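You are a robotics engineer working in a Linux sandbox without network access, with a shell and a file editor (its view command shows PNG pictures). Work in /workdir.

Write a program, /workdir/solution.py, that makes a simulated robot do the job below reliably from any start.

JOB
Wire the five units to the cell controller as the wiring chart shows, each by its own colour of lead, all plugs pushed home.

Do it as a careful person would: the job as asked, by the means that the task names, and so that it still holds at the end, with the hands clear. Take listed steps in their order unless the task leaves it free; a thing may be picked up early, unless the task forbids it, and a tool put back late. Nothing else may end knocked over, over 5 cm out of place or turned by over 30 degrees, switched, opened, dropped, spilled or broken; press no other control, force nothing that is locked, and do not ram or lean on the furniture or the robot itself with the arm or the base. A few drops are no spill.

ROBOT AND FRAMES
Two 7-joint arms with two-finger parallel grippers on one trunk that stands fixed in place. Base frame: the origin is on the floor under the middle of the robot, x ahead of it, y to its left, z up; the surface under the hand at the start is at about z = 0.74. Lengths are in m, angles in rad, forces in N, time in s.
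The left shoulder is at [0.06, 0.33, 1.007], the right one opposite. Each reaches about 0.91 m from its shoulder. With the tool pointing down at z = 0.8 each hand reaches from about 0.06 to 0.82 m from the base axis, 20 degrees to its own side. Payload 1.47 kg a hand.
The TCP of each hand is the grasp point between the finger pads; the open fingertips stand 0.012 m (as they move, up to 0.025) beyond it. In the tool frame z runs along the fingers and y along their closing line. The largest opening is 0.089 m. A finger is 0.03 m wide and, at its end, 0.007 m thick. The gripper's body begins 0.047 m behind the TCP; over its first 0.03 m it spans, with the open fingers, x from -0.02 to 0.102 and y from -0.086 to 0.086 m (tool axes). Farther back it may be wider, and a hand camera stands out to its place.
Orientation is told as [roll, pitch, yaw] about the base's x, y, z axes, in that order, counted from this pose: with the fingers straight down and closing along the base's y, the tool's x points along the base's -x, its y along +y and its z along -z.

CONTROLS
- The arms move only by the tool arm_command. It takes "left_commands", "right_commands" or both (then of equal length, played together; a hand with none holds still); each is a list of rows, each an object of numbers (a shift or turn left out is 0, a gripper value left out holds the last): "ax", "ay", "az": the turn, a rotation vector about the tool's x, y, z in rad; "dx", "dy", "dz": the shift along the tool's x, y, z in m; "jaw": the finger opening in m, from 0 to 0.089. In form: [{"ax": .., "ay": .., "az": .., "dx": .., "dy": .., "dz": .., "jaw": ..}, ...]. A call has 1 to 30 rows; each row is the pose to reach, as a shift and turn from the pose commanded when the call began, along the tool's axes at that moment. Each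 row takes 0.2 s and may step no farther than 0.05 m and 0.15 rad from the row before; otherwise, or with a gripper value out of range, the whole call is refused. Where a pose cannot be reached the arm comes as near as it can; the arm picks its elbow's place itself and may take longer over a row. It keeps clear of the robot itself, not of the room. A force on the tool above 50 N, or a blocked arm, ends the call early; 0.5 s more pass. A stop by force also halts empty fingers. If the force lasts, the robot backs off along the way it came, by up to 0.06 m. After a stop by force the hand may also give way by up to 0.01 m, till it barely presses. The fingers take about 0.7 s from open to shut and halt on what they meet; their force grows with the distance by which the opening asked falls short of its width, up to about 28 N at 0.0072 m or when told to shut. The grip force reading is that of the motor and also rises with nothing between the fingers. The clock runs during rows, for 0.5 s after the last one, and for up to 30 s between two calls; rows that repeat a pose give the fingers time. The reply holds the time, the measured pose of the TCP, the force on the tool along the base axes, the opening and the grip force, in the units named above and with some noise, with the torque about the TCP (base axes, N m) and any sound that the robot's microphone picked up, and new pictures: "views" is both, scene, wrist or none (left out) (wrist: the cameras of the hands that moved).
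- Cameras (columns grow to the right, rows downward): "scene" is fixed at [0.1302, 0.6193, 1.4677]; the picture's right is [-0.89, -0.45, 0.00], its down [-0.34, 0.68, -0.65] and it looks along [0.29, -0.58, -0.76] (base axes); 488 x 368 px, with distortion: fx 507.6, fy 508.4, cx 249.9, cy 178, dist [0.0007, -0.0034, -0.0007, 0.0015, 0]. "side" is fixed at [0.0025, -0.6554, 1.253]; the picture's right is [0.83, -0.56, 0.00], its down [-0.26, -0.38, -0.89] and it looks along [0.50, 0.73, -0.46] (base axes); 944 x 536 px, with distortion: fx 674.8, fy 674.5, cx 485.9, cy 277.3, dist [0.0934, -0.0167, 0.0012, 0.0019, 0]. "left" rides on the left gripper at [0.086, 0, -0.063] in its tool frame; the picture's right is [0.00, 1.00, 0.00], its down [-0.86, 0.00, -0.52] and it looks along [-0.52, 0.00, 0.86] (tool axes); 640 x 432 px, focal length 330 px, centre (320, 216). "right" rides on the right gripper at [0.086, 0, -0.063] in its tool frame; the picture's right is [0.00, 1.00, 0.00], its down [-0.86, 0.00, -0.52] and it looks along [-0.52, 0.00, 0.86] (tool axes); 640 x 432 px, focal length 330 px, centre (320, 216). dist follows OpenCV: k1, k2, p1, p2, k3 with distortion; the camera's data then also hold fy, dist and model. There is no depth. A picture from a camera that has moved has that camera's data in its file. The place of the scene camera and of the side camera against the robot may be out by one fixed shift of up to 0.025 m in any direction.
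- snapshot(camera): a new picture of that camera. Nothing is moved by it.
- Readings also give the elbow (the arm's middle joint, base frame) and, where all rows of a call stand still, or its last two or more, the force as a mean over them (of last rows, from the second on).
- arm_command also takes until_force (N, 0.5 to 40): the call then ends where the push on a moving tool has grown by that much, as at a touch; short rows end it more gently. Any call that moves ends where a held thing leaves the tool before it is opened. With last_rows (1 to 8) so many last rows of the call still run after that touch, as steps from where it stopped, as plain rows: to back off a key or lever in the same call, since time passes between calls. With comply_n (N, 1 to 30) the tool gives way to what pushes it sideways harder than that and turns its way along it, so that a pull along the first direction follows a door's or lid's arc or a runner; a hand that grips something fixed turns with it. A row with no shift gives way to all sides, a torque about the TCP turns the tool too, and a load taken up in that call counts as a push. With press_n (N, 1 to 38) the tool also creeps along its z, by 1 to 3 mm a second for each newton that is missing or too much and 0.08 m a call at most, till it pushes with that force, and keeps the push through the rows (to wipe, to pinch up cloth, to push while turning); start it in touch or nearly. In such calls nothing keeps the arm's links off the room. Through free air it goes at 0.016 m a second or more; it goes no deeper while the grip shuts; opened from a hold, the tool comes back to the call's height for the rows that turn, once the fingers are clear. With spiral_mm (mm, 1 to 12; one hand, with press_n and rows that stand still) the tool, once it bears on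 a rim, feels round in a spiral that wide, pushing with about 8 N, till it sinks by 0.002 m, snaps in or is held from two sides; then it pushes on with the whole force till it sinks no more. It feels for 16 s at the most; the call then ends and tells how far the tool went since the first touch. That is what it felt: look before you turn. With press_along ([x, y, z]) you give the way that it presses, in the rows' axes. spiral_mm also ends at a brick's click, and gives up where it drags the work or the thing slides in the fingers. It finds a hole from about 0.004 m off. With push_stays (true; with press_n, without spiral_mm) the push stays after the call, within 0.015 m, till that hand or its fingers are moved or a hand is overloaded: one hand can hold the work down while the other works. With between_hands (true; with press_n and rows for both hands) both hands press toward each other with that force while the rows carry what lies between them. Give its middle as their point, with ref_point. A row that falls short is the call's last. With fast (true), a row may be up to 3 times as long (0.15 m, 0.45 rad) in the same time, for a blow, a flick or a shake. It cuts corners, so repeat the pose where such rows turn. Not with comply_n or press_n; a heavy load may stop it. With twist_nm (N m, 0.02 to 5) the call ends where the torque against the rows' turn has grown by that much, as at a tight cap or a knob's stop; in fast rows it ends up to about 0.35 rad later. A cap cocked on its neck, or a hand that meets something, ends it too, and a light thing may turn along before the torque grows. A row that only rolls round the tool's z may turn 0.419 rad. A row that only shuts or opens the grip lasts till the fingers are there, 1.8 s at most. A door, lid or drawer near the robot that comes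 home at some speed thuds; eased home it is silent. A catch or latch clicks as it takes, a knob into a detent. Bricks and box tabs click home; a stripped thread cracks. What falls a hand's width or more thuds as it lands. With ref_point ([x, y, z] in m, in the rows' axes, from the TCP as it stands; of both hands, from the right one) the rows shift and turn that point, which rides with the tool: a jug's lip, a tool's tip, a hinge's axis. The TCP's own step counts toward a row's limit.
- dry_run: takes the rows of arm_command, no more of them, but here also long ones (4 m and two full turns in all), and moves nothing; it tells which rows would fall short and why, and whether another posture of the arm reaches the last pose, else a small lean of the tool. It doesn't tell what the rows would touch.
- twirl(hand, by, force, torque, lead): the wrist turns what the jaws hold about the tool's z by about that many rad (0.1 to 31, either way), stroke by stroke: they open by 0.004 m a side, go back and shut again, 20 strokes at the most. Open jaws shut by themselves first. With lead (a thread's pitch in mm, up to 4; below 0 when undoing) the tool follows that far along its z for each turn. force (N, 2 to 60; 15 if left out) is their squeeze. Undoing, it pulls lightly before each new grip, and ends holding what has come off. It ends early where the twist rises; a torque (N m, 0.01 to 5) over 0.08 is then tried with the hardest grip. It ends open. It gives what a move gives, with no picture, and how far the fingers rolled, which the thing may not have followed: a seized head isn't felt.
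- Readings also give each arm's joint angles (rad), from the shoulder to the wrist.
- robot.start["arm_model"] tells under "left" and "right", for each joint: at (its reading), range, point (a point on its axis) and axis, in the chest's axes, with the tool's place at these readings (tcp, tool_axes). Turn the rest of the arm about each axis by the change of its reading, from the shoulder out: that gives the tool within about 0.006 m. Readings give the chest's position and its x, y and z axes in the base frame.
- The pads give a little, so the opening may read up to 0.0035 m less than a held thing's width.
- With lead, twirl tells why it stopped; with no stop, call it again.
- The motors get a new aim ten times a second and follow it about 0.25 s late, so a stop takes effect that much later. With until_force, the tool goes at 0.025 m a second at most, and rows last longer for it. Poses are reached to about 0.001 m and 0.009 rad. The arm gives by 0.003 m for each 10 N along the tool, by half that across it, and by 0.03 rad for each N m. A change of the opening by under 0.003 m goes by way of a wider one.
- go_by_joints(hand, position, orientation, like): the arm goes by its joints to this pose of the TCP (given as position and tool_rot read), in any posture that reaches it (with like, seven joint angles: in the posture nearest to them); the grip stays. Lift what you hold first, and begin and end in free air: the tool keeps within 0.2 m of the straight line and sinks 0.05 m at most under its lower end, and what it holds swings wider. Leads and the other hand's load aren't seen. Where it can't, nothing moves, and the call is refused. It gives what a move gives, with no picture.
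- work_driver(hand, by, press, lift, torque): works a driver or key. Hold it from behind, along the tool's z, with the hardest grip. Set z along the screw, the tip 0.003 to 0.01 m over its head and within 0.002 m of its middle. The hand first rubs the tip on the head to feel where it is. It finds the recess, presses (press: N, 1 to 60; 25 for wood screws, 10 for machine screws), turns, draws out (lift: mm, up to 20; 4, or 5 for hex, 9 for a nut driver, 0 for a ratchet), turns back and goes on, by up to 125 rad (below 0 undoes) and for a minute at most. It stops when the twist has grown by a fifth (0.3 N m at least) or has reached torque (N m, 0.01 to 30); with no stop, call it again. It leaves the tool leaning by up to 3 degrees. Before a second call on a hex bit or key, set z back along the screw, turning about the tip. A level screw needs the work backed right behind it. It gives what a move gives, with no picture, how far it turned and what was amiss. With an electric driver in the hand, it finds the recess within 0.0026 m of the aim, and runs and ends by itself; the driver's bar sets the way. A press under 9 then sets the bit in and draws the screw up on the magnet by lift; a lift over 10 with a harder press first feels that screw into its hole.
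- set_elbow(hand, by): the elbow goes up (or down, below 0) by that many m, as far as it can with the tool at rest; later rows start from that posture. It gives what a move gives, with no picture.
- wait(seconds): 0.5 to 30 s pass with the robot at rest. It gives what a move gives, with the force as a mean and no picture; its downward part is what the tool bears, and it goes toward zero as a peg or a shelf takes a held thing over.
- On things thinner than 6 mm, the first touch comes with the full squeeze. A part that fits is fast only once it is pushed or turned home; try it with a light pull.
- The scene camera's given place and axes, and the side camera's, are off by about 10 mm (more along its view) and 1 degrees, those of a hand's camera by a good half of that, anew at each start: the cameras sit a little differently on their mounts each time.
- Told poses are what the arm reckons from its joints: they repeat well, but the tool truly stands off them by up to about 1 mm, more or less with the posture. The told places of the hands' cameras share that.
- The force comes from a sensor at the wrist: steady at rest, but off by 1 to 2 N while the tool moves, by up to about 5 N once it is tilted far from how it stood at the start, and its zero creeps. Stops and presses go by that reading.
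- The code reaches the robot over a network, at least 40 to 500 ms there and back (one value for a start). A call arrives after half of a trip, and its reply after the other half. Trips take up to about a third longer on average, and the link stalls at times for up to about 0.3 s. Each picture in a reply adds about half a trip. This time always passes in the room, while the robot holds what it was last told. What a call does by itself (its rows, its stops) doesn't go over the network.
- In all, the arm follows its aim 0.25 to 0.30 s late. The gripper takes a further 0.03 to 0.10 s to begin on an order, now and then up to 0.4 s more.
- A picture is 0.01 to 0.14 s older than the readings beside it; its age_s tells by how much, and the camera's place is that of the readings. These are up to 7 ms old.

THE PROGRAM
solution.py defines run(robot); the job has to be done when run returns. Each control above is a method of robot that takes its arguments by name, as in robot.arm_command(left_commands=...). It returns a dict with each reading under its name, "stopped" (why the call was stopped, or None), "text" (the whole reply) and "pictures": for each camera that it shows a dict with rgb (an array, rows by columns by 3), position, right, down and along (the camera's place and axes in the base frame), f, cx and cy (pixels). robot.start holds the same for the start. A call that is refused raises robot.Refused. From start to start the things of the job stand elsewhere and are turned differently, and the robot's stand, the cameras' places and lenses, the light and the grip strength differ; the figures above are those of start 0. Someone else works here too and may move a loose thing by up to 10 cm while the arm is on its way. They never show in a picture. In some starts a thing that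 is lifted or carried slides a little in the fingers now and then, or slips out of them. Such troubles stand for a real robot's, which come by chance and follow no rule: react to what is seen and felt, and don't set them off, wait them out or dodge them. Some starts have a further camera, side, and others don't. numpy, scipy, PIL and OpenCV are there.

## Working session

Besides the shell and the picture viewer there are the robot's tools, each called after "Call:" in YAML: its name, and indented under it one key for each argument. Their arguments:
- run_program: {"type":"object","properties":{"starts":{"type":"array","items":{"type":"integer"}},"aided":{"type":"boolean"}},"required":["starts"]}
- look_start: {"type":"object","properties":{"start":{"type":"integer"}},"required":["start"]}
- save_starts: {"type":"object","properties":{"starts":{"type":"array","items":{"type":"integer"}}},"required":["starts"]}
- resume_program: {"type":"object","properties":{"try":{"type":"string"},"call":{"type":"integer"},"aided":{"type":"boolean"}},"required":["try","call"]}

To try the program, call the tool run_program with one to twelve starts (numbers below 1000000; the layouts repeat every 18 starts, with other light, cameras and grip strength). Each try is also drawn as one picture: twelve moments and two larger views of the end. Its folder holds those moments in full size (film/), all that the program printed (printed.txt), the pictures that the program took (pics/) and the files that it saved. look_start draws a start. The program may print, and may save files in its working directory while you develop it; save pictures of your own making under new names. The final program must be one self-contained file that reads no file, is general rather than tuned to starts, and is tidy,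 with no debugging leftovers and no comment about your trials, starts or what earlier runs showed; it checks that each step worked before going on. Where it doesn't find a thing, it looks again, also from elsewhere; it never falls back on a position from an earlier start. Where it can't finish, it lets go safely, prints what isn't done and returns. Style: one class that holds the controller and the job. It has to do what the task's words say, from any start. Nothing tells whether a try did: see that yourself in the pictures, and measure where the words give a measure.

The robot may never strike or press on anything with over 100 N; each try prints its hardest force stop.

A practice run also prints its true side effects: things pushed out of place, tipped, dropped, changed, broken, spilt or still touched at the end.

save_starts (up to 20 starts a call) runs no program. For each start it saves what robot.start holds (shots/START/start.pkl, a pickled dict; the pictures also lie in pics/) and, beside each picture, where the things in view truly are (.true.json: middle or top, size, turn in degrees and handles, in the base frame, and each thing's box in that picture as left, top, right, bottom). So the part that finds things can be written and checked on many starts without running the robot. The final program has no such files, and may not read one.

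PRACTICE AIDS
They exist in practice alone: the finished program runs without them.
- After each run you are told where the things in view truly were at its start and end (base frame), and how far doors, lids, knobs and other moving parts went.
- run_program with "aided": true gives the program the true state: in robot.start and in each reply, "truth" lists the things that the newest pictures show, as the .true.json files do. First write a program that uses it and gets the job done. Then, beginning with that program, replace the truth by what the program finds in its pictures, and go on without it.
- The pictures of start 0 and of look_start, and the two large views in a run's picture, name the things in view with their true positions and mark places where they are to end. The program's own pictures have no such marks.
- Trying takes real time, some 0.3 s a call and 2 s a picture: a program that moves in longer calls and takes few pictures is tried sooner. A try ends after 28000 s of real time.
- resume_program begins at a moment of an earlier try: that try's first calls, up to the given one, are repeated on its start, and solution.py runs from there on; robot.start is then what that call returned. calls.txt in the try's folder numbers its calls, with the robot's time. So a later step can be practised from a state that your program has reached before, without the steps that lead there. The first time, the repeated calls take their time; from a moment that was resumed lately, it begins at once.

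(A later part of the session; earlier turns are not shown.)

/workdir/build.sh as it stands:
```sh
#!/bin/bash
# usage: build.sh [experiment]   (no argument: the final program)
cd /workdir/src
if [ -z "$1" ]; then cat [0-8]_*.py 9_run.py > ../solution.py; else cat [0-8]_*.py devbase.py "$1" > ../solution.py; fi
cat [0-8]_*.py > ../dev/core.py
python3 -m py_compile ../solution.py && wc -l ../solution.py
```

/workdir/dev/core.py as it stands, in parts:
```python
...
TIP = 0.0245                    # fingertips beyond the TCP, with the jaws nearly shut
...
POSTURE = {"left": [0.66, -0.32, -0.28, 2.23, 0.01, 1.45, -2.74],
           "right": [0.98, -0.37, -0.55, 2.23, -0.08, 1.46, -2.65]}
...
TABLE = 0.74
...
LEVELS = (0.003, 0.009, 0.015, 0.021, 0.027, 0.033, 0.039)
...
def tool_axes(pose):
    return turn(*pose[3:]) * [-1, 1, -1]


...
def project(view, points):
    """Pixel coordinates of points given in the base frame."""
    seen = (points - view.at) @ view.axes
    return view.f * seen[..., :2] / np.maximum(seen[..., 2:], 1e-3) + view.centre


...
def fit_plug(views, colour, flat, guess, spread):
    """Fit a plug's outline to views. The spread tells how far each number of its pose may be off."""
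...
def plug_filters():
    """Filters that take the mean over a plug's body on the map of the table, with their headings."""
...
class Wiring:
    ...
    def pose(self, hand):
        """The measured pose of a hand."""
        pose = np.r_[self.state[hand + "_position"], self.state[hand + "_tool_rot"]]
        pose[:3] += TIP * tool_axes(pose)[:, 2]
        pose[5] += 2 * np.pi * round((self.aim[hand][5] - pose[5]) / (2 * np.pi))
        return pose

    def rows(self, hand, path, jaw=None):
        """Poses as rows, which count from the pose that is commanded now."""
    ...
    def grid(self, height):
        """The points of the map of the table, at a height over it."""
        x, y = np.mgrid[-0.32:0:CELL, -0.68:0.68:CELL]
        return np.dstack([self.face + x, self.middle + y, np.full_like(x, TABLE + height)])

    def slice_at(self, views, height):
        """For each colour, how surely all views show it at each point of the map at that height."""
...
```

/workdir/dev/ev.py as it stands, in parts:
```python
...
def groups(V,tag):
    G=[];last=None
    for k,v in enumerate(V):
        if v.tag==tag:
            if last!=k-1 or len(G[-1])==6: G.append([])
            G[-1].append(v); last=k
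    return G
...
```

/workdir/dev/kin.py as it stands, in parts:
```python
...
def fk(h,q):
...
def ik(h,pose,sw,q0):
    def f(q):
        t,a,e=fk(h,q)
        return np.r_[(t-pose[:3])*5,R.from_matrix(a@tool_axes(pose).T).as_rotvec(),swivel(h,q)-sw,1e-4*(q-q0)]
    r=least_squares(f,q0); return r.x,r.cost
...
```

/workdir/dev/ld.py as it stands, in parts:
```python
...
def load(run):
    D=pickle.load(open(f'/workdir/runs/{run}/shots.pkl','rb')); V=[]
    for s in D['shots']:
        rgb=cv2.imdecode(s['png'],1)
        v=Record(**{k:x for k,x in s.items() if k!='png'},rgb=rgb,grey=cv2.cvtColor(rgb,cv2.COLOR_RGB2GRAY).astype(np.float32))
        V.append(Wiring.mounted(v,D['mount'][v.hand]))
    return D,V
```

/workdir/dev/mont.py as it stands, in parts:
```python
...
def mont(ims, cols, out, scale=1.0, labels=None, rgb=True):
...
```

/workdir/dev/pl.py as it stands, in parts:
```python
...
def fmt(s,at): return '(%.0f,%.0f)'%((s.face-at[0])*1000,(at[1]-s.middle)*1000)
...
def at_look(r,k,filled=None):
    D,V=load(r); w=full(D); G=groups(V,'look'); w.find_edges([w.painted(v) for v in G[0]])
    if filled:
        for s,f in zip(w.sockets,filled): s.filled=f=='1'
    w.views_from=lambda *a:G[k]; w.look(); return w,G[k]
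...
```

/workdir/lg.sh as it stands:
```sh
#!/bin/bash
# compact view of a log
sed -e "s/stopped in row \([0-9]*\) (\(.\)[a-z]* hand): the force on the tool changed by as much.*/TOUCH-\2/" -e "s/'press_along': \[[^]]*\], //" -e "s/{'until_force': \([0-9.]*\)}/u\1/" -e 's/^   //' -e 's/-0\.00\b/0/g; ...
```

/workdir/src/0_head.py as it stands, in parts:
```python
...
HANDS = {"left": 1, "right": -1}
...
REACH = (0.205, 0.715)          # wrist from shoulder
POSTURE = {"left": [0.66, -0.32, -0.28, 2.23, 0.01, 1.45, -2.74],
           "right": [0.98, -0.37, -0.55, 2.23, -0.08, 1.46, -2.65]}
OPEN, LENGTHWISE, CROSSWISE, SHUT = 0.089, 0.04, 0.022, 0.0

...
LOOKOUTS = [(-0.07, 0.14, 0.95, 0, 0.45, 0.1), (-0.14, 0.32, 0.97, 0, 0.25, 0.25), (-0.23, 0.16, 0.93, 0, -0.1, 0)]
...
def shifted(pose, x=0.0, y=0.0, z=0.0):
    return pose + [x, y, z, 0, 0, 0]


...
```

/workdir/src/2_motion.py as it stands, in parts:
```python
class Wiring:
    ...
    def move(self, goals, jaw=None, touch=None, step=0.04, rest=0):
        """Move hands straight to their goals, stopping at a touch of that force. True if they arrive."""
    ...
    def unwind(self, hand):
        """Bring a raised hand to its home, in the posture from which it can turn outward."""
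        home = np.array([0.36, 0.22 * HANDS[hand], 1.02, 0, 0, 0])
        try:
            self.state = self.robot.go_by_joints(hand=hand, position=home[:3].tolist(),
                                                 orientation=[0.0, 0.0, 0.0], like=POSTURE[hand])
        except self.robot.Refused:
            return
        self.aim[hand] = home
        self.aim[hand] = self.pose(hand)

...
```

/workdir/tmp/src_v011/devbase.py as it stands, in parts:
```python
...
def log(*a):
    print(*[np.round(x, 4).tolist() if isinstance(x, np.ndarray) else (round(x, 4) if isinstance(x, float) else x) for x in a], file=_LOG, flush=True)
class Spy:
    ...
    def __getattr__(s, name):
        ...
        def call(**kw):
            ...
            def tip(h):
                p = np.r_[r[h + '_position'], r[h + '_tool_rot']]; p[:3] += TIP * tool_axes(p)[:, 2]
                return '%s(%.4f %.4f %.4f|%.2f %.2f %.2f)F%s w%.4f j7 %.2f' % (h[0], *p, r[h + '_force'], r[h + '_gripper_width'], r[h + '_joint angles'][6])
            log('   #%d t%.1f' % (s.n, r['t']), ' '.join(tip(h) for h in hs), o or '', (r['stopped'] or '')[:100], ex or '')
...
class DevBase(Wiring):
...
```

```bash
cd /workdir/dev && cat mont.py | head -20; python3 - <<'E'
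from pl import *
D,V=load('014_start4'); G=groups(V,'look')[-1]
for v in G: print(v.hand,(v.at-[D['sockets'][0][0][0],-0.0769,TABLE]).round(3))
mont([v.rgb for v in G],2,'/workdir/tmp/a.png',1.0)
E
```

```text
import sys, cv2, numpy as np
def mont(ims, cols, out, scale=1.0, labels=None, rgb=True):
    h=max(i.shape[0] for i in ims); w=max(i.shape[1] for i in ims)
    T=[]
    for k,i in enumerate(ims):
        if i.ndim==2: i=np.dstack([i]*3)
        t=np.zeros((h,w,3),np.uint8); t[:i.shape[0],:i.shape[1]]=i
        if scale!=1: t=cv2.resize(t,None,fx=scale,fy=scale,interpolation=cv2.INTER_CUBIC if scale>1 else cv2.INTER_AREA)
        if labels is not None: cv2.putText(t,str(labels[k]),(4,16),0,0.5,(255,0,255),1,cv2.LINE_AA)
        T.append(t)
    while len(T)%cols: T.append(np.zeros_like(T[0]))
    M=np.vstack([np.hstack(T[i:i+cols]) for i in range(0,len(T),cols)])
    cv2.imwrite(out,M[:,:,::-1] if rgb else M)
left [-0.11   0.135  0.331]
right [-0.111 -0.133  0.314]
left [-0.202  0.304  0.341]
right [-0.2   -0.302  0.323]
left [-0.327  0.159  0.272]
right [-0.32  -0.157  0.258]
```

View /workdir/tmp/a.png

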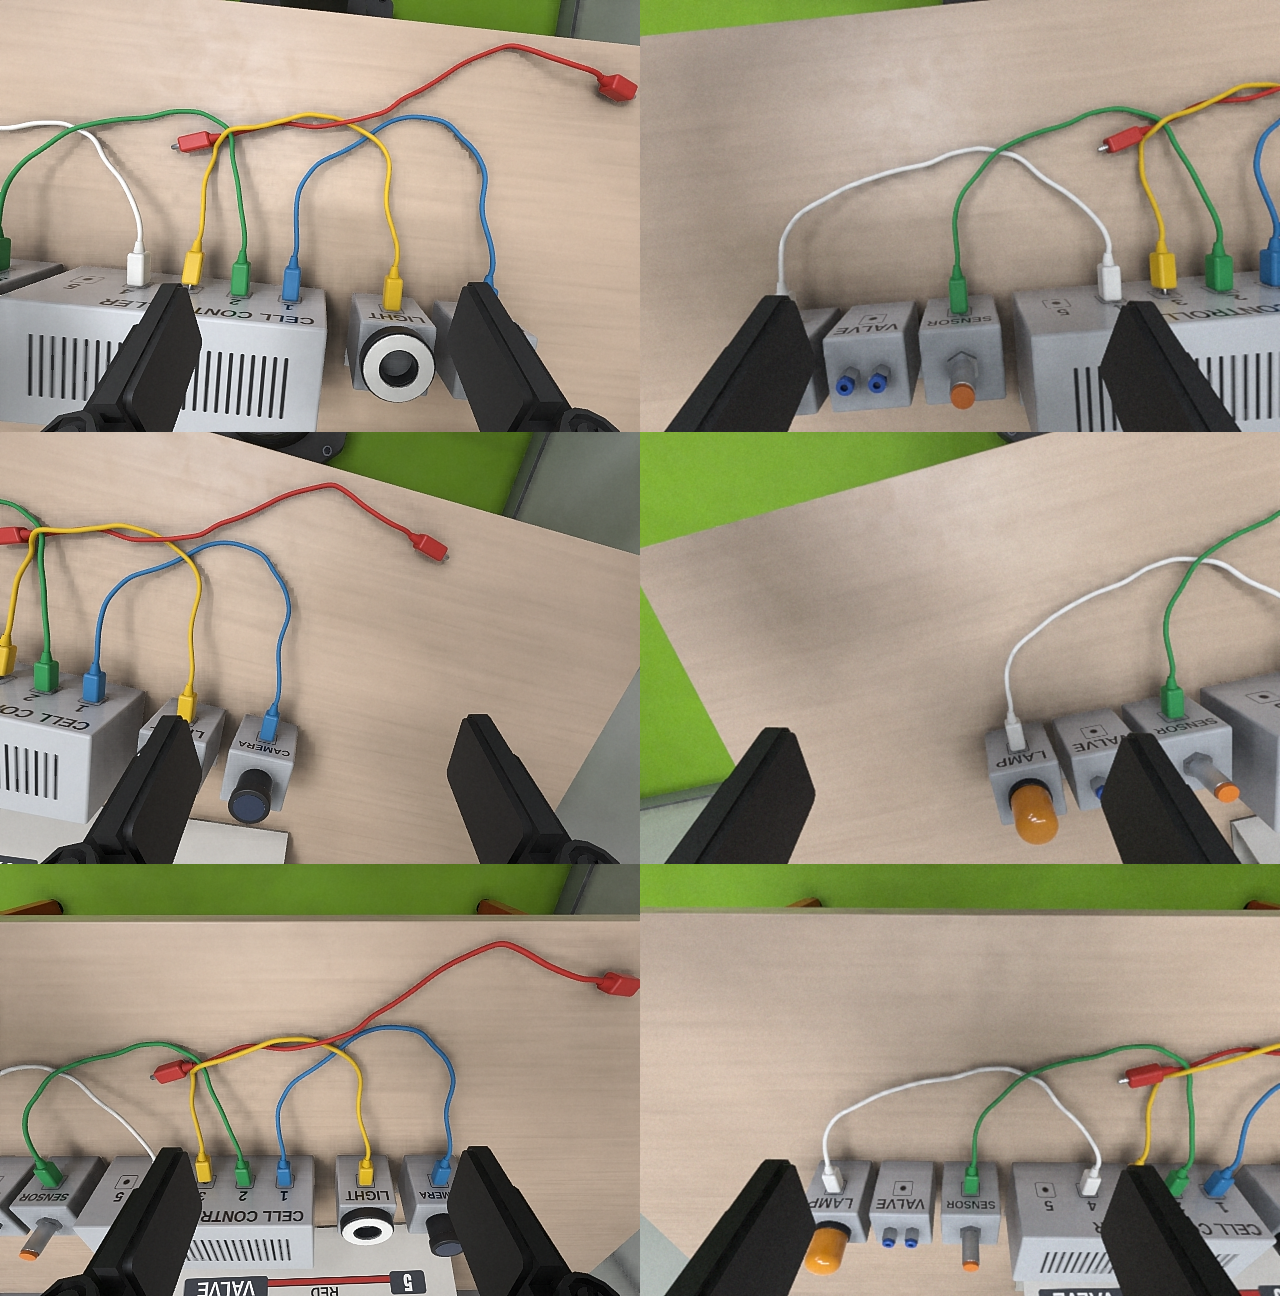

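```bash
cd /workdir/dev && python3 - <<'E'
from pl import *
w,G=at_look('014_start10',4,'0001000100')
at=np.array([w.face-0.220,w.middle+0.527,TABLE+0.0075])
for v in G: print(v.hand,project(v,at).round())
p=fit_plug(G,'red',False,np.r_[at,0,0,np.radians(112)],[0.01,0.01,0.004,0,0.06,0.3]); print(p and (p.match,p.views,p.at-at,p.pitch))
for h in LEVELS[1:-1:2]:
    s=w.slice_at(G,h)['red'].mean
    sc=np.array([cv2.filter2D(s,-1,k,borderType=cv2.BORDER_CONSTANT) for _,k in plug_filters()]).max(0)
    g=w.grid(h); near=np.linalg.norm(g[...,:2]-at[:2],axis=2)<0.02
    print(h,sc[near].max(),[(fmt(w,g[i,j]),round(float(sc[i,j]),2)) for i,j in np.argwhere((sc==ndimage.maximum_filter(sc,13))&(sc>0.62))])
mont([G[2].rgb,(G[2].cover['red']*255).astype(np.uint8)],2,'/workdir/tmp/a.png',0.8)
E
```

```text
left [745. 110.]
right [1016.  -13.]
left [544. 157.]
right [1365. -200.]
left [764. 128.]
right [1148.  116.]
(np.float64(0.8835962705609468), 1, array([ 0.00493255, -0.00868519, -0.00964706]), np.float64(0.00966521865328028))
0.009 0.99302363 [('(214,510)', 0.99), ('(38,120)', 0.99)]
0.021 0.86085635 [('(214,504)', 0.98), ('(44,120)', 0.77)]
0.033 0.56051916 [('(212,492)', 0.98)]
```

```bash
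cd /workdir && ./lg.sh runs/014_start0/log.txt 150 | awk '/== t574/{f=1} /== t619/{print;exit} f{print}' | grep -v '^  \(TRUTH\|FOUND\)' | head -24; ./lg.sh runs/014_start12/log.txt 150 | awk '/== t727/{f=1} /== t774/{print;exit} f{print}' | grep -B3 -A1 'BLOCKED\|=='
```

```text
== t574 shift blue right side roll 0 lean 0 cost 0 b(226,-192,7 h-88 p0) to >(215,-490,7 h-88 p0) .25
#284 t581.4 l(.3548 .5230 .9490|0 .01 .80)F[.4,-.3,.5] w0.0888 j7 -2.05   
#285 t584.7 r(.2283 -.1645 .8809|-.01 0 -1.55)F[-.5,-.3,-.2] w0.0216 j7 -.50   
#286 t586.2 r(.2277 -.1646 .8308|-.01 0 -1.55)F[-.3,-.1,-.1] w0.0216 j7 -.50   
  SECOND right [-.6,-.4,.0]
#288 t588.2 r(.2271 -.1657 .7835|-.01 0 -1.55)F[-.3,.1,-.1] w0.0216 j7 -.48   
#289 t590.3 r(.2274 -.1649 .7599|0 .01 -1.55)F[-.3,.0,-.1] w0.0216 j7 -.49 u6  
#290 t591.5 r(.2281 -.1659 .7590|0 0 -1.55)F[-.4,.3,-.2] w0.0216 j7 -.48   
#291 t593.2 r(.2282 -.1658 .7449|0 0 -1.55)F[-.7,.1,-.1] w0.0216 j7 -.48 u3.5  
#292 t594.7 r(.2283 -.1659 .7449|0 0 -1.55)F[.1,.1,-.2] w0.0149 j7 -.48   
  TAKE right True .0149 [-.004,.0,-.0031]
#293 t596.5 r(.2277 -.1665 .7667|0 0 -1.55)F[.1,-.2,-.5] w0.0149 j7 -.47 u4  
#294 t599.9 r(.2298 -.2192 .7664|0 0 -1.55)F[-.5,.1,-.8] w0.0149 j7 -.78 u3  
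#295 t601.0 r(.2299 -.2191 .7665|0 0 -1.55)F[-.6,.1,-.8] w0.0149 j7 -.78 u3  
  BLOCKED ['right'] 3
#296 t602.1 r(.2299 -.2191 .7665|0 0 -1.55)F[-.3,.1,-.5] w0.0149 j7 -.78 u4  
  BLOCKED ['right'] 4
#297 t603.4 r(.2299 -.2191 .7631|0 0 -1.55)F[-.6,.3,-.5] w0.0149 j7 -.78 u2.5  
#298 t604.5 r(.2300 -.2190 .7632|0 0 -1.55)F[-.5,.3,-.5] w0.0149 j7 -.78 u2.5  
#299 t606.0 r(.2300 -.2191 .7632|0 0 -1.55)F[-.4,.0,-.2] w0.0220 j7 -.78   
#300 t607.2 r(.2296 -.2189 .8253|0 0 -1.55)F[-.6,.2,-.5] w0.0220 j7 -.68   
#301 t608.5 r(.2200 -.2193 .8798|0 0 -1.55)F[-.2,.2,-.1] w0.0220 j7 -.62   
#302 t612.4 l(.3845 .1624 .9501|0 .45 .10)F[.0,-.5,.6] w0.0888 j7 -2.05 r(.3843 -.1168 .9495|0 .45 -.10)F[-.1,-.2,-.8] w0.0888 j7 -2.12   
#305 t615.5 l(.3145 .3432 .9697|0 .25 .25)F[.3,-.2,.7] w0.0888 j7 -2.10 r(.3144 -.2972 .9699|0 .25 -.25)F[-.2,-.1,-.2] w0.0888 j7 -2.09   
== t727 shift blue right side roll 0 lean 0 cost 0 b(246,-102,7 h-91 p0) to >(225,-450,7 h-88 p0) .40
#362 t734.8 l(.3548 .4724 .9498|0 0 .80)F[.2,.5,-.7] w0.0888 j7 -1.97   
--
#371 t749.7 r(.2105 -.1236 .7672|0 0 -1.57)F[-.3,1.0,-.4] w0.0152 j7 -.32 u4  
#372 t753.7 r(.2142 -.1914 .7665|0 0 -1.57)F[.0,.9,-.7] w0.0148 j7 -.58 u3  
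#373 t754.7 r(.2143 -.1913 .7665|0 0 -1.57)F[.0,1.0,-.7] w0.0148 j7 -.58 u3  
  BLOCKED ['right'] 3
#374 t756.3 r(.2139 -.1913 .7563|0 0 -1.57)F[.1,1.1,-.5] w0.0148 j7 -.62 u4  
--
#386 t774.1 l(.2244 .1327 .9290|.01 -.10 0)F[.3,.1,-.8] w0.0888 j7 -1.71 r(.2250 -.1877 .9294|0 -.10 0)F[.1,.8,-.8] w0.0888 j7 -1.77   
  TRUTH b(242,262,7 h90 p0) b(241,-171,7 h-90 p0) g(15,73,40 h0 p0) g(15,-148,40 h0 p0) r(16,-65,40 h0 p-1) r(15,-223,40 h1 p0) w(15,-19,40 h0 p-1) w(
  FOUND b(243,261,7 h90 p0).90 b(241,-170,7 h-89 p0).88 filled 0101111111 over []
== t774 wire blue left side roll 9 lean 0 cost .31 b(243,261,7 h90 p0) right side roll 0 lean 0 cost .07 b(241,-170,7 h-89 p0) 
```

```bash
cd /workdir && for d in runs/014_*; do echo -n "$d maxF: "; grep '^   #' $d/log.txt | grep -v press_n | python3 -c "
import sys,re,numpy as np
L=[]
for l in sys.stdin:
    for m in re.finditer(r'F\[([^]]*)\]',l):
        f=np.linalg.norm(eval(m.group(1)))
        if f>6.5 and 'until_force\': 5}' not in l: L.append((l.split()[0],round(f,1)))
print([(a,float(b)) for a,b in L][:14])"; done; grep -h '^==' runs/014_start{0,12,14,7}/log.txt | grep shift | cut -c1-140
```

```text
runs/014_start0 maxF: []
runs/014_start10 maxF: []
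runs/014_start12 maxF: []
runs/014_start14 maxF: []
runs/014_start4 maxF: [('#512', 6.9), ('#553', 7.1)]
runs/014_start7 maxF: []
== t148 shift white right end roll 0 lean -0.35 cost 0.08 w(35,-157,7 h-84 p0) to >(65,-160,7 h1 p0) 0.05
== t279 shift green left side roll 0 lean 0.00 cost 0.00 g(112,289,7 h84 p0) to >(110,420,7 h89 p0) 0.10
== t428 shift yellow left side roll 0 lean 0.00 cost 0.00 y(189,158,7 h86 p0) to >(205,480,7 h93 p0) 0.27
== t574 shift blue right side roll 0 lean 0.00 cost 0.00 b(226,-192,7 h-88 p0) to >(215,-490,7 h-88 p0) 0.25
== t52 shift green right side roll 0 lean 0.00 cost 0.00 g(143,-183,7 h-94 p0) to >(175,-350,7 h-105 p0) 0.24
== t106 shift green right side roll 0 lean 0.00 cost 0.00 g(175,-351,7 h-105 p0) to >(225,-490,7 h-110 p0) 0.17
== t257 shift white right end roll -0 lean -0.35 cost 0.08 w(48,222,7 h75 p0) to >(150,340,7 h10 p0) 0.47
== t307 shift red left side roll 0 lean 0.00 cost 0.00 r(109,141,7 h94 p0) to >(185,130,7 h100 p0) 0.11
== t441 shift white left side roll 0 lean 0.00 cost 0.00 w(152,341,7 h109 p0) to >(160,420,7 h99 p0) 0.08
== t580 shift yellow left side roll 0 lean 0.00 cost 0.00 y(71,260,7 h89 p0) to >(85,560,7 h93 p0) 0.25
== t727 shift blue right side roll 0 lean 0.00 cost 0.00 b(246,-102,7 h-91 p0) to >(225,-450,7 h-88 p0) 0.40
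== t53 shift red left end roll -0 lean -0.35 cost 0.13 r(8,127,7 h88 p0) to >(65,120,7 h6 p0) 0.58
== t101 shift red right end roll 0 lean -0.35 cost 0.08 r(21,-305,7 h-93 p0) to >(65,-300,7 h0 p0) 0.08
== t254 shift white left side roll 0 lean 0.00 cost 0.00 w(92,217,7 h90 p0) to >(65,420,7 h83 p0) 0.27
== t309 shift white left side roll 0 lean 0.00 cost 0.00 w(67,420,7 h82 p0) to >(65,470,7 h82 p0) 0.04
== t562 shift blue left side roll 0 lean 0.00 cost 0.00 b(195,154,7 h81 p0) to >(180,430,7 h87 p0) 0.25
== t53 shift white right end roll 0 lean -0.35 cost 0.08 w(43,-79,7 h-87 p0) to >(65,-70,7 h0 p0) 0.03
== t200 shift red left end roll 0 lean -0.35 cost 0.13 r(130,-270,7 h-94 p0) to >(140,-280,7 h-5 p0) 0.04
== t514 shift blue left side roll 5 lean 0.00 cost 0.17 b(245,275,7 h89 p0) to >(175,350,7 h81 p0) 0.28
```

```bash
cd /workdir/dev && python3 - <<'E'
from kin import *
np.set_printoptions(precision=2,suppress=True,linewidth=150)
h='right'
for sw in (0.4,0.7,1.0):
    q0,c=ik(h,np.array([0.36,-0.22,1.02-TIP,0,0,0]),sw,np.array(POSTURE[h])); print('sw',sw,'home',q0, 'left',ik('left',np.array([0.36,0.22,1.02-TIP,0,0,0]),sw,np.array(POSTURE['left']))[0])
    for p in ([0.53,0.15,0.777,0,0,0],[0.43,0.15,0.777,0,0,0],[0.53,-0.375,0.777,0,0,0],[0.23,-0.55,0.745,0,0,-1.57],[0.3,0.1,0.745,0,0,-1.57],[0.5,0.25,0.745,0,-0.35,0],[0.21,-0.13,0.745,0,0,-1.57],[0.23,-0.2,0.93,0,-0.1,0],[0.35,-0.55,0.95,0,0,-0.8],[0.48,-0.1,0.95,0,0.45,-0.1]):
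        q=q0; a=np.array([0.36,-0.22,1.02-TIP,0,0,0])
        for s in np.linspace(0,1,6)[1:]: q,c=ik(h,a+s*(np.array(p)-a),sw,q)
        print('   ',p,q,'%.0e'%c,fk(h,q)[2])
E
```

```text
sw 0.4 home [ 0.96 -0.63 -0.48  2.38 -0.28  1.34 -2.51] left [ 0.96 -0.63 -0.48  2.38 -0.28  1.34 -2.51]
    [0.53, 0.15, 0.777, 0, 0, 0] [ 3.63 -0.95 -2.64  1.19 -0.45  1.11 -2.13] 2e-09 [ 0.28 -0.18  1.14]
    [0.43, 0.15, 0.777, 0, 0, 0] [ 3.57 -0.75 -2.53  1.6  -0.5   0.95 -1.93] 2e-09 [ 0.26 -0.21  1.19]
    [0.53, -0.375, 0.777, 0, 0, 0] [ 2.08 -0.48 -2.15  2.2  -0.6   0.76 -2.81] 2e-09 [ 0.18 -0.45  1.25]
    [0.23, -0.55, 0.745, 0, 0, -1.57] [ 0.18 -0.42 -1.29  2.87 -0.84  0.55 -1.9 ] 3e-09 [-0.03 -0.4   1.28]
    [0.3, 0.1, 0.745, 0, 0, -1.57] [ 3.41 -0.57 -2.33  2.12 -0.64  0.71 -0.07] 3e-09 [ 0.23 -0.24  1.23]
    [0.5, 0.25, 0.745, 0, -0.35, 0] [ 3.88 -1.07 -2.68  1.12 -0.87  0.96 -1.7 ] 3e-09 [ 0.25 -0.12  1.11]
    [0.21, -0.13, 0.745, 0, 0, -1.57] [ 1.79 -0.45 -1.1   2.97 -0.84  0.55 -0.08] 4e-09 [ 0.13 -0.42  1.28]
    [0.23, -0.2, 0.93, 0, -0.1, 0] [ 1.03 -1.11 -0.24  2.85 -0.3   1.33 -2.16] 2e-10 [-0.05 -0.54  1.18]
    [0.35, -0.55, 0.95, 0, 0, -0.8] [ 0.18 -0.49 -0.72  2.37 -0.35  1.18 -2.69] 2e-10 [-0.04 -0.38  1.28]
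    [0.48, -0.1, 0.95, 0, 0.45, -0.1] [ 2.9  -0.51 -2.32  1.5  -0.09  1.64 -2.45] 1e-09 [ 0.24 -0.33  1.24]
sw 0.7 home [ 1.3  -0.77 -0.7   2.36 -0.47  1.43 -2.32] left [ 1.3  -0.77 -0.7   2.36 -0.47  1.43 -2.32]
    [0.53, 0.15, 0.777, 0, 0, 0] [ 3.47 -1.07 -2.32  1.17 -0.76  1.21 -2.01] 2e-09 [ 0.31 -0.2   1.12]
    [0.43, 0.15, 0.777, 0, 0, 0] [ 3.36 -0.91 -2.2   1.58 -0.81  1.08 -1.77] 1e-09 [ 0.3  -0.23  1.16]
    [0.53, -0.375, 0.777, 0, 0, 0] [ 1.88 -0.74 -1.89  2.16 -0.92  0.94 -2.61] 6e-10 [ 0.17 -0.52  1.21]
    [0.23, -0.55, 0.745, 0, 0, -1.57] [ 0.31 -0.7  -1.46  2.83 -1.13  0.79 -1.7 ] 2e-09 [-0.1  -0.44  1.23]
    [0.3, 0.1, 0.745, 0, 0, -1.57] [ 3.17 -0.8  -2.03  2.08 -0.96  0.9   0.13] 2e-09 [ 0.29 -0.28  1.19]
    [0.5, 0.25, 0.745, 0, -0.35, 0] [ 3.74 -1.17 -2.37  1.1  -1.17  1.1  -1.63] 3e-09 [ 0.27 -0.14  1.09]
    [0.21, -0.13, 0.745, 0, 0, -1.57] [ 1.99 -0.72 -1.35  2.93 -1.14  0.79  0.12] 3e-09 [ 0.18 -0.48  1.23]
    [0.23, -0.2, 0.93, 0, -0.1, 0] [ 1.26 -1.17 -0.4   2.84 -0.46  1.41 -1.98] 1e-10 [ 0.   -0.58  1.17]
    [0.35, -0.55, 0.95, 0, 0, -0.8] [ 0.51 -0.7  -0.96  2.34 -0.58  1.3  -2.48] 2e-10 [-0.06 -0.45  1.25]
    [0.48, -0.1, 0.95, 0, 0.45, -0.1] [ 2.7  -0.7  -1.96  1.49 -0.31  1.68 -2.28] 1e-09 [ 0.27 -0.37  1.22]
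sw 1.0 home [ 1.56 -0.95 -0.82  2.34 -0.64  1.57 -2.14] left [ 1.56 -0.95 -0.82  2.34 -0.64  1.57 -2.14]
    [0.53, 0.15, 0.777, 0, 0, 0] [ 3.37 -1.21 -2.03  1.14 -1.04  1.34 -1.92] 2e-09 [ 0.32 -0.22  1.09]
    [0.43, 0.15, 0.777, 0, 0, 0] [ 3.24 -1.11 -1.93  1.55 -1.08  1.26 -1.66] 1e-09 [ 0.33 -0.26  1.12]
    [0.53, -0.375, 0.777, 0, 0, 0] [ 1.8  -1.01 -1.73  2.13 -1.15  1.16 -2.49] 4e-10 [ 0.17 -0.56  1.16]
    [0.23, -0.55, 0.745, 0, 0, -1.57] [ 0.35 -1.   -1.51  2.81 -1.31  1.06 -1.6 ] 1e-09 [-0.15 -0.46  1.17]
    [0.3, 0.1, 0.745, 0, 0, -1.57] [ 3.05 -1.06 -1.84  2.06 -1.2   1.13  0.24] 2e-09 [ 0.33 -0.3   1.14]
    [0.5, 0.25, 0.745, 0, -0.35, 0] [ 3.64 -1.29 -2.08  1.09 -1.44  1.25 -1.59] 3e-09 [ 0.29 -0.15  1.06]
    [0.21, -0.13, 0.745, 0, 0, -1.57] [ 2.06 -1.01 -1.45  2.91 -1.31  1.05  0.22] 2e-09 [ 0.22 -0.52  1.17]
    [0.23, -0.2, 0.93, 0, -0.1, 0] [ 1.5  -1.28 -0.54  2.82 -0.61  1.53 -1.81] 1e-10 [ 0.07 -0.6   1.14]
    [0.35, -0.55, 0.95, 0, 0, -0.8] [ 0.72 -0.93 -1.04  2.32 -0.77  1.46 -2.31] 1e-10 [-0.07 -0.51  1.2 ]
    [0.48, -0.1, 0.95, 0, 0.45, -0.1] [ 2.62 -0.91 -1.71  1.47 -0.52  1.77 -2.12] 7e-10 [ 0.29 -0.4   1.18]
```

```bash
cd /workdir && python3 - <<'E'
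import re
p='src/0_head.py'; s=open(p).read()
s=s.replace('''POSTURE = {"left": [0.66, -0.32, -0.28, 2.23, 0.01, 1.45, -2.74],
           "right": [0.98, -0.37, -0.55, 2.23, -0.08, 1.46, -2.65]}
''','''POSTURE = [-1.84, 0.77, 2.44, 2.36, -0.47, 1.43, -2.32]     # elbow out: the whole table lies within the joints' ranges
''')
open(p,'w').write(s)
p='src/2_motion.py'; s=open(p).read()
s=s.replace('like=POSTURE[hand]','like=POSTURE')
open(p,'w').write(s)
p='src/devbase.py'; s=open(p).read()
s=s.replace("""w%.4f j7 %.2f' % (h[0], *p, r[h + '_force'], r[h + '_gripper_width'], r[h + '_joint angles'][6])""","""w%.4f J%s' % (h[0], *p, r[h + '_force'], r[h + '_gripper_width'], ','.join('%.1f' % a for a in r[h + '_joint angles']))""")
open(p,'w').write(s)
E
cat > src/exp5.py <<'E'
def run(robot):
    d=DevBase(robot)
    for h in HANDS: d.unwind(h)
    d.face,d.middle=0.555,-0.075
    for rep in range(2):
        for st in LOOKOUTS: d.move({h:shifted(np.array(st)*[1,HANDS[h],1,HANDS[h],1,HANDS[h]],d.face,d.middle) for h in HANDS})
        d.move({'left':[0.32,0.33,0.88,0,0,1.86],'right':[0.43,-0.065,0.88,0,0,-1.26]})
        d.move({'left':[0.485,-0.14,0.88,0,0,0],'right':[0.485,-0.38,0.88,0,0,0]})
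        d.move({'left':[0.485,0.38,0.88,0,0,0],'right':[0.485,0.14,0.88,0,0,0]})
        d.move({'left':[0.25,0.55,0.88,0,0,1.57],'right':[0.25,-0.55,0.88,0,0,-1.57]})
        d.move({'left':[0.22,0.15,0.88,0,0,1.57],'right':[0.22,-0.15,0.88,0,0,-1.57]})
    for h in HANDS: d.unwind(h)
    print(open('log.txt').read()[:0])
E
./build.sh exp5.py
```

```text
1080 ../solution.py
```

Call:
run_program:
  starts: [4,13]
  aided: true

```text
start 4: the program ran to its end; ended at 77 s after 20 calls; force stops 0; side effects: none; picture: runs/015_start4/film.png
truly, at the start (base frame, m): blue lead middle [0.324, -0.003, 0.743]; blue plug middle [0.331, 0.214, 0.747], turned -2.0 degrees; blue plug middle [0.317, -0.219, 0.747], turned 178.0 degrees; yellow lead middle [0.364, -0.012, 0.743]; yellow plug middle [0.368, 0.203, 0.747], turned -1.0 degrees; yellow plug middle [0.36, -0.226, 0.747], turned 179.0 degrees; green lead middle [0.53, 0.087, 0.743]; green plug middle [0.522, 0.302, 0.747], turned 2.0 degrees; green plug middle [0.539, -0.127, 0.747], turned -178.0 degrees; red lead middle [0.486, -0.132, 0.743]; red plug middle [0.419, 0.072, 0.747], turned 23.0 degrees; red plug middle [0.53, -0.342, 0.747], turned -170.0 degrees; white lead middle [0.488, -0.018, 0.743]; white plug middle [0.439, 0.191, 0.747], turned 14.0 degrees; white plug middle [0.542, -0.226, 0.747], turned -166.0 degrees; wiring chart middle [0.822, 0.072, 0.873], turned -86.0 degrees
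truly, at the end (base frame, m): blue lead middle [0.324, -0.003, 0.743]; blue plug middle [0.331, 0.214, 0.747], turned -2.0 degrees; blue plug middle [0.317, -0.219, 0.747], turned 178.0 degrees; yellow lead middle [0.364, -0.012, 0.743]; yellow plug middle [0.368, 0.203, 0.747], turned -1.0 degrees; yellow plug middle [0.36, -0.226, 0.747], turned 179.0 degrees; green lead middle [0.53, 0.087, 0.743]; green plug middle [0.522, 0.302, 0.747], turned 2.0 degrees; green plug middle [0.539, -0.127, 0.747], turned -178.0 degrees; red lead middle [0.486, -0.132, 0.743]; red plug middle [0.419, 0.072, 0.747], turned 23.0 degrees; red plug middle [0.53, -0.342, 0.747], turned -170.0 degrees; white lead middle [0.488, -0.018, 0.743]; white plug middle [0.439, 0.191, 0.747], turned 14.0 degrees; white plug middle [0.542, -0.226, 0.747], turned -166.0 degrees

start 13: the program ran to its end; ended at 77 s after 20 calls; force stops 0; side effects: none; picture: runs/015_start13/film.png
truly, at the start (base frame, m): blue lead middle [0.224, 0.092, 0.743]; blue plug middle [0.221, 0.308, 0.747], turned 1.0 degrees; blue plug middle [0.226, -0.125, 0.747], turned -179.0 degrees; yellow lead middle [0.269, 0.017, 0.743]; yellow plug middle [0.26, 0.232, 0.747], turned 3.0 degrees; yellow plug middle [0.279, -0.198, 0.747], turned -177.0 degrees; green lead middle [0.33, 0.139, 0.743]; green plug middle [0.332, 0.354, 0.747], turned 0.0 degrees; green plug middle [0.328, -0.075, 0.747], turned 180.0 degrees; red lead middle [0.425, -0.016, 0.743]; red plug middle [0.43, 0.199, 0.747], turned -2.0 degrees; red plug middle [0.411, -0.23, 0.747], turned 177.0 degrees; white lead middle [0.406, 0.132, 0.743]; white plug middle [0.403, 0.346, 0.747], turned 2.0 degrees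; white plug middle [0.412, -0.083, 0.747], turned -176.0 degrees; wiring chart middle [0.72, 0.183, 0.873], turned -82.0 degrees
truly, at the end (base frame, m): blue lead middle [0.224, 0.092, 0.743]; blue plug middle [0.221, 0.308, 0.747], turned 1.0 degrees; blue plug middle [0.226, -0.125, 0.747], turned -179.0 degrees; yellow lead middle [0.269, 0.017, 0.743]; yellow plug middle [0.26, 0.232, 0.747], turned 3.0 degrees; yellow plug middle [0.279, -0.198, 0.747], turned -177.0 degrees; green lead middle [0.33, 0.139, 0.743]; green plug middle [0.332, 0.354, 0.747], turned 0.0 degrees; green plug middle [0.328, -0.075, 0.747], turned 180.0 degrees; red lead middle [0.425, -0.016, 0.743]; red plug middle [0.43, 0.199, 0.747], turned -2.0 degrees; red plug middle [0.411, -0.23, 0.747], turned 177.0 degrees; white lead middle [0.406, 0.132, 0.743]; white plug middle [0.403, 0.346, 0.747], turned 2.0 degrees; white plug middle [0.412, -0.083, 0.747], turned -176.0 degrees; wiring chart middle [0.72, 0.183, 0.873], turned -82.0 degrees
```

```bash
cd /workdir && ./lg.sh runs/015_start4/log.txt 260 | sed -e 's/F\[[^]]*\] w[0-9.]*//g'; ./lg.sh runs/015_start13/log.txt 260 | sed -e 's/F\[[^]]*\] w[0-9.]*//g' | head -3
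```

```text
#1 t4.5 l(.3600 .2200 .9953|0 0 0) J-1.8,.8,2.4,2.4,-.5,1.5,-2.3 {'hand': 'left'}  
#2 t8.9 r(.3595 -.2198 .9955|0 0 0) J-1.8,.8,2.4,2.4,-.5,1.5,-2.3 {'hand': 'right'}  
#3 t11.1 l(.4854 .0651 .9486|.01 .45 .11) J-.3,.7,1.1,1.4,-.3,1.7,-2.3 r(.4854 -.2150 .9495|0 .46 -.10) J-.7,.6,1.2,1.6,-.3,1.7,-2.5   
#4 t13.7 l(.4153 .2452 .9697|0 .26 .25) J-1.0,-.4,1.1,2.1,.4,1.5,-3.0 r(.4164 -.3942 .9697|0 .25 -.25) J-1.9,.5,2.0,2.1,-.4,1.5,-2.7   
#5 t16.4 l(.3261 .0852 .9304|0 -.10 0) J-.3,-.7,.9,2.5,.5,1.1,-2.8 r(.3256 -.2344 .9296|0 -.10 0) J-2.1,.9,2.6,2.7,-.5,1.2,-2.3   
#6 t20.1 l(.3203 .3306 .8805|0 0 1.86) J-.8,-.9,.8,2.8,.6,1.2,-1.8 r(.4302 -.0641 .8803|-.01 0 -1.26) J-2.0,-.0,2.6,2.2,.0,.9,-1.3   
#7 t24.5 l(.4847 -.1388 .8784|0 0 0) J-1.7,-.8,2.2,1.3,.6,1.3,-2.6 r(.4849 -.3792 .8797|0 0 0) J-1.9,.2,1.8,2.3,-.3,.9,-3.0   
#8 t28.9 l(.4854 .3789 .8803|.01 0 0) J-1.7,.5,1.7,2.3,-.6,1.0,-2.8 r(.4861 .1388 .8805|0 0 0) J0.2,.8,.9,1.3,-.6,1.3,-2.0   
#9 t34.4 l(.2501 .5498 .8816|0 -.01 1.57) J-2.8,1.1,2.1,2.7,-.9,1.4,-1.7 r(.2500 -.5504 .8798|0 0 -1.57) J-1.1,-.6,.2,2.7,.2,1.0,-2.6   
#10 t38.2 l(.2198 .1513 .8808|0 0 1.57) J-1.9,.9,2.7,2.9,-.4,1.1,-.4 r(.2201 -.1499 .8798|0 .01 -1.57) J-.3,-1.4,.9,2.8,.9,1.6,-1.6   
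#11 t41.8 l(.4847 .0653 .9495|.01 .45 .10) J-.3,.8,1.3,1.4,-.4,1.7,-2.2 r(.4858 -.2153 .9499|0 .45 -.10) J-.7,.5,1.1,1.6,-.2,1.7,-2.6   
#12 t44.9 l(.4150 .2453 .9704|0 .25 .25) J-1.5,.6,1.9,2.1,-.4,1.5,-2.2 r(.4155 -.3959 .9705|.01 .26 -.25) J0.1,-.2,-.2,2.1,-.0,1.5,-3.1   
#13 t47.5 l(.3247 .0856 .9301|.01 -.10 0) J-1.4,.6,2.3,2.5,-.6,1.1,-1.9 r(.3254 -.2348 .9301|0 -.10 0) J0.3,-.8,.1,2.7,.0,1.1,-2.8   
#14 t51.9 l(.3196 .3302 .8809|0 0 1.86) J-2.4,.9,2.4,2.8,-.6,1.2,-.8 r(.4302 -.0655 .8797|0 0 -1.26) J0.1,.0,.5,2.2,-.0,.9,-1.2   
#15 t57.3 l(.4845 -.1386 .8785|.01 .01 0) J-1.8,-.7,2.4,1.3,.5,1.2,-2.6 r(.4853 -.3800 .8801|0 0 0) J-1.6,.9,1.7,2.2,-.9,1.3,-2.6   
#16 t61.7 l(.4857 .3796 .8804|.01 0 0) J-1.9,.3,1.8,2.3,-.3,1.0,-3.0 r(.4863 .1392 .8805|.01 0 0) J0.2,.9,1.1,1.3,-.8,1.4,-1.9   
#17 t67.1 l(.2497 .5505 .8816|0 0 1.57) J-2.9,1.1,2.1,2.7,-.9,1.4,-1.7 r(.2508 -.5512 .8801|0 0 -1.57) J-2.7,1.3,2.1,2.6,-1.0,1.6,-1.6   
#18 t70.9 l(.2193 .1504 .8797|0 0 1.57) J-1.8,.9,2.7,2.9,-.4,1.1,-.4 r(.2201 -.1499 .8804|0 0 -1.57) J-1.9,.9,2.7,2.9,-.4,1.1,-.4   
#19 t74.0 l(.3604 .2202 .9953|0 0 0) J-1.8,.8,2.4,2.4,-.5,1.5,-2.3 {'hand': 'left'}  
#20 t77.1 r(.3603 -.2197 .9961|0 0 0) J-1.8,.8,2.4,2.3,-.5,1.5,-2.3 {'hand': 'right'}  
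#1 t6.6 l(.3605 .2200 .9959|0 0 0) J-1.8,.8,2.4,2.4,-.5,1.5,-2.3 {'hand': 'left'}  
#2 t10.4 r(.3598 -.2198 .9960|0 0 0) J-1.8,.8,2.4,2.4,-.5,1.5,-2.3 {'hand': 'right'}  
#3 t12.7 l(.4846 .0652 .9486|.01 .45 .11) J-.3,.7,1.1,1.4,-.3,1.7,-2.3 r(.4854 -.2157 .9493|-.01 .45 -.10) J-.7,.6,1.2,1.6,-.3,1.7,-2.5   
```

```bash
cd /workdir && cat > src/exp5.py <<'E'
def run(robot):
    d=DevBase(robot); d.aim['right'][5]=d.pose('right')[5]
    d.state=d.robot.wait(seconds=0.5)
    goal=np.array([0.4848,-0.324,0.825,0,0,0])
    d.robot.dry_run(right_commands=d.rows('right',[goal]))
    log(d.move({'right':goal}))
    log(d.state['text'][:600]); log(d.state['right_elbow'])
    d.state=d.robot.set_elbow(hand='right',by=-0.04); log(d.state['right_elbow'], d.state['text'][:300])
    log(d.move({'right':goal},touch=4))
    d.state=d.robot.set_elbow(hand='right',by=0.04); log(d.state['right_elbow'], d.state['text'][:300])
    p=goal[:3]-TIP*tool_axes(goal)[:,2]
    d.state=d.robot.go_by_joints(hand='right',position=p.tolist(),orientation=[0.,0.,0.],like=[1.7,-0.7,-1.7,2.3,-0.8,1.0,-2.6]); log(d.state['right_elbow'])
E
./build.sh exp5.py
```

```text
1079 ../solution.py
```

Call:
resume_program:
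  try: "014_start10"
  call: 364
  aided: true

```text
start 10: the program crashed; ended at 673 s after 7 calls; force stops 0; side effects: io white lead a is still touched; io white lead b is still touched; picture: runs/016_start10/film.png
truly, at the start (base frame, m): blue lead middle [0.372, 0.113, 0.743]; blue plug middle [0.392, 0.328, 0.747], turned -5.0 degrees; blue plug middle [0.352, -0.103, 0.747], turned 175.0 degrees; yellow lead middle [0.41, -0.129, 0.743]; yellow plug middle [0.366, 0.082, 0.747], turned 12.0 degrees; yellow plug middle [0.453, -0.339, 0.747], turned -168.0 degrees; green lead middle [0.506, 0.116, 0.744]; green plug middle [0.495, 0.331, 0.747], turned 3.0 degrees; green plug middle [0.514, -0.098, 0.75], turned -179.0 degrees; red lead middle [0.534, 0.01, 0.743]; red plug middle [0.532, 0.225, 0.747], turned 0.0 degrees; red plug middle [0.535, -0.205, 0.747], turned 179.0 degrees; white lead middle [0.499, -0.07, 0.743]; white plug middle [0.478, 0.144, 0.747], turned 5.0 degrees; white plug middle [0.519, -0.284, 0.747], turned -175.0 degrees
truly, at the end (base frame, m): blue lead middle [0.369, 0.113, 0.743]; blue plug middle [0.392, 0.328, 0.747], turned -5.0 degrees; blue plug middle [0.351, -0.102, 0.747], turned 180.0 degrees; yellow lead middle [0.434, 0.096, 0.762]; yellow plug middle [0.539, 0.185, 0.781], turned -90.0 degrees; yellow plug middle [0.539, 0.0, 0.781], turned -90.0 degrees; green lead middle [0.439, -0.063, 0.767]; green plug middle [0.54, 0.046, 0.78], turned -90.0 degrees; green plug middle [0.539, -0.175, 0.781], turned -90.0 degrees; red lead middle [0.342, 0.294, 0.743]; red plug middle [0.336, 0.506, 0.747], turned 13.0 degrees; red plug middle [0.314, 0.082, 0.747], turned 174.0 degrees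; white lead middle [0.416, -0.189, 0.79]; white plug middle [0.488, -0.046, 0.827], turned -89.0 degrees; white plug middle [0.487, -0.332, 0.826], turned -94.0 degrees; wiring chart middle [0.832, 0.012, 0.873], turned -91.0 degrees
Traceback (most recent call last):
  File "solution.py", line 1079, in run
    d.state=d.robot.go_by_joints(hand='right',position=p.tolist(),orientation=[0.,0.,0.],like=[1.7,-0.7,-1.7,2.3,-0.8,1.0,-2.6]); log(d.state['right_elbow'])
            ~~~~~~~~~~~~~~~~~~~~^^^^^^^^^^^^^^^^^^^^^^^^^^^^^^^^^^^^^^^^^^^^^^^^^^^^^^^^^^^^^^^^^^^^^^^^^^^^^^^^^^^^^^^^^^^^^^^^
  File "solution.py", line 1039, in call
    try: r = f(**kw)
             ~^^^^^^
Refused: it found no way there; nothing moved
```

```bash
cd /workdir && ls -d runs/016* && ./lg.sh runs/016*/log.txt 700
```

```text
runs/016_start10
#1 t668.1 l(.4844 -.0458 .8244|.01 0 .01)F[.5,.3,-.3] w0.0152 J0.1,.6,.8,1.8,-.5,1.0,-2.1 r(.4839 -.3322 .8243|-.01 -.01 -.07)F[.2,-.7,-.2] w0.0152 J-3.0,-.0,3.0,2.4,-.0,.7,-3.1 {'seconds': .5}  
#2 dry right hand would fall short: row 1 (row 1: joint 1,3,7 at its end (1 is at the shoulder); short by .008 m and .07 rad; another posture of the arm reaches the last pose)
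#3 t669.4 r(.4839 -.3322 .8243|-.01 -.01 -.07)F[.1,-.8,-.2] w0.0152 J-3.0,-.0,3.0,2.4,-.0,.7,-3.1   
False
t: 669.4
left_position: [.4844,-.0459,.8489]
left_tool_rot: [.005,.0,.007]
left_force: [.4,.4,-.2]
left_torque: [-.05,.04,-.01]
left_gripper_width: .0152
left_gripper_force: 27.8
left_joint angles: [.058,.604,.798,1.765,-.51,.995,-2.08]
left_elbow: [.2542,.2808,1.2271]
right_position: [.4838,-.3319,.8488]
right_tool_rot: [-.012,-.005,-.066]
right_force: [.1,-.8,-.2]
right_torque: [.13,.0,-.02]
right_gripper_width: .0152
right_gripper_force: 27.4
right_joint angles: [-3.044,-.026,3.044,2.384,-.014,.726,-3.065]
right_elbow: [.120
[.1201,-.329,1.299]
#4 t670.5 r(.4839 -.3322 .8243|-.01 -.01 -.07)F[.2,-1.1,-.3] w0.0152 J-3.0,-.0,3.0,2.4,-.0,.7,-3.1 {'hand': 'right','by': -.04}  
[.1201,-.329,1.299] t: 670.5
left_position: [.4844,-.0459,.8489]
left_tool_rot: [.005,.0,.007]
left_force: [.6,.3,.0]
left_torque: [-.04,.06,-.01]
left_gripper_width: .0152
left_gripper_force: 27.5
left_joint angles: [.058,.604,.798,1.765,-.51,.995,-2.08]
left_elbow: [.2542,.2808,1.2
#5 t671.6 r(.4839 -.3322 .8243|-.01 -.01 -.07)F[.2,-1.1,-.1] w0.0152 J-3.0,-.0,3.0,2.4,-.0,.7,-3.1 u4  
False
#6 t672.7 r(.4839 -.3322 .8243|-.01 -.01 -.07)F[.0,-1.0,.0] w0.0152 J-3.0,-.0,3.0,2.4,-.0,.7,-3.1 {'hand': 'right','by': .04}  
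[.1201,-.329,1.299] t: 672.7
left_position: [.4844,-.0459,.8489]
left_tool_rot: [.005,.0,.007]
left_force: [-.1,.2,-.3]
left_torque: [-.01,-.04,-.01]
left_gripper_width: .0152
left_gripper_force: 28.5
left_joint angles: [.058,.604,.798,1.765,-.51,.995,-2.08]
left_elbow: [.2542,.2808,
#7 go_by_joints REFUSED it found no way there; nothing moved
```

```bash
cd /workdir && cat > src/exp5.py <<'E'
def run(robot):
    d=DevBase(robot); R=[]
    def gj(h,p,like):
        p=np.array(p,float); t=p[:3]-TIP*tool_axes(p)[:,2]
        try: d.state=d.robot.go_by_joints(hand=h,position=t.tolist(),orientation=p[3:].tolist(),like=like)
        except robot.Refused: return
        d.aim[h]=p; d.aim[h]=d.pose(h)
    def path(h,goal,n,**o):
        a=d.aim[h].copy()
        for s in np.arange(1,n+1)/n:
            d.move({h:a+s*(np.array(goal)-a)},**o); R.append((d.aim[h].copy(),d.state[h+'_joint angles']))
    h='right'; P=[0.45,-0.38,0.93,0,0,0]
    for like in ([1.7,-0.7,-1.7,2.3,-0.8,1.0,-2.6],[-1.45,0.7,1.45,2.3,-0.8,1.0,-2.6]):
        log('LIKE',like); gj(h,P,like); R.append(None)
        d.move({h:d.aim[h]},rest=10)
        path(h,[0.43,-0.065,0.93,0,0,-1.3],6); path(h,P,6)
        log('long'); gj(h,P,like)
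        for G in ([0.43,-0.065,0.93,0,0,-1.3],[0.48,-0.48,0.93,0,0,-1.57],[0.24,-0.15,0.93,0,0,-1.57],[0.3,0.1,0.93,0,0,-1.57],[0.24,-0.55,0.93,0,0,-1.9]):
            gj(h,P,like); d.move({h:G}); d.move({h:P},touch=8,step=0.02)
    pickle.dump(R,open('R.pkl','wb'))
E
./build.sh exp5.py
```

```text
1087 ../solution.py
```

Call:
run_program:
  starts: [4]
  aided: true

```text
start 4: the program ran to its end; ended at 218 s after 62 calls; force stops 0; side effects: none; picture: runs/017_start4/film.png
truly, at the start (base frame, m): blue lead middle [0.324, -0.003, 0.743]; blue plug middle [0.331, 0.214, 0.747], turned -2.0 degrees; blue plug middle [0.317, -0.219, 0.747], turned 178.0 degrees; yellow lead middle [0.364, -0.012, 0.743]; yellow plug middle [0.368, 0.203, 0.747], turned -1.0 degrees; yellow plug middle [0.36, -0.226, 0.747], turned 179.0 degrees; green lead middle [0.53, 0.087, 0.743]; green plug middle [0.522, 0.302, 0.747], turned 2.0 degrees; green plug middle [0.539, -0.127, 0.747], turned -178.0 degrees; red lead middle [0.486, -0.132, 0.743]; red plug middle [0.419, 0.072, 0.747], turned 23.0 degrees; red plug middle [0.53, -0.342, 0.747], turned -170.0 degrees; white lead middle [0.488, -0.018, 0.743]; white plug middle [0.439, 0.191, 0.747], turned 14.0 degrees; white plug middle [0.542, -0.226, 0.747], turned -166.0 degrees; wiring chart middle [0.822, 0.072, 0.873], turned -86.0 degrees
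truly, at the end (base frame, m): blue lead middle [0.324, -0.003, 0.743]; blue plug middle [0.331, 0.214, 0.747], turned -2.0 degrees; blue plug middle [0.317, -0.219, 0.747], turned 178.0 degrees; yellow lead middle [0.364, -0.012, 0.743]; yellow plug middle [0.368, 0.203, 0.747], turned -1.0 degrees; yellow plug middle [0.36, -0.226, 0.747], turned 179.0 degrees; green lead middle [0.53, 0.087, 0.743]; green plug middle [0.522, 0.302, 0.747], turned 2.0 degrees; green plug middle [0.539, -0.127, 0.747], turned -178.0 degrees; red lead middle [0.486, -0.132, 0.743]; red plug middle [0.419, 0.072, 0.747], turned 23.0 degrees; red plug middle [0.53, -0.342, 0.747], turned -170.0 degrees; white lead middle [0.488, -0.018, 0.743]; white plug middle [0.439, 0.191, 0.747], turned 14.0 degrees; white plug middle [0.542, -0.226, 0.747], turned -166.0 degrees; wiring chart middle [0.822, 0.072, 0.873], turned -86.0 degrees
```

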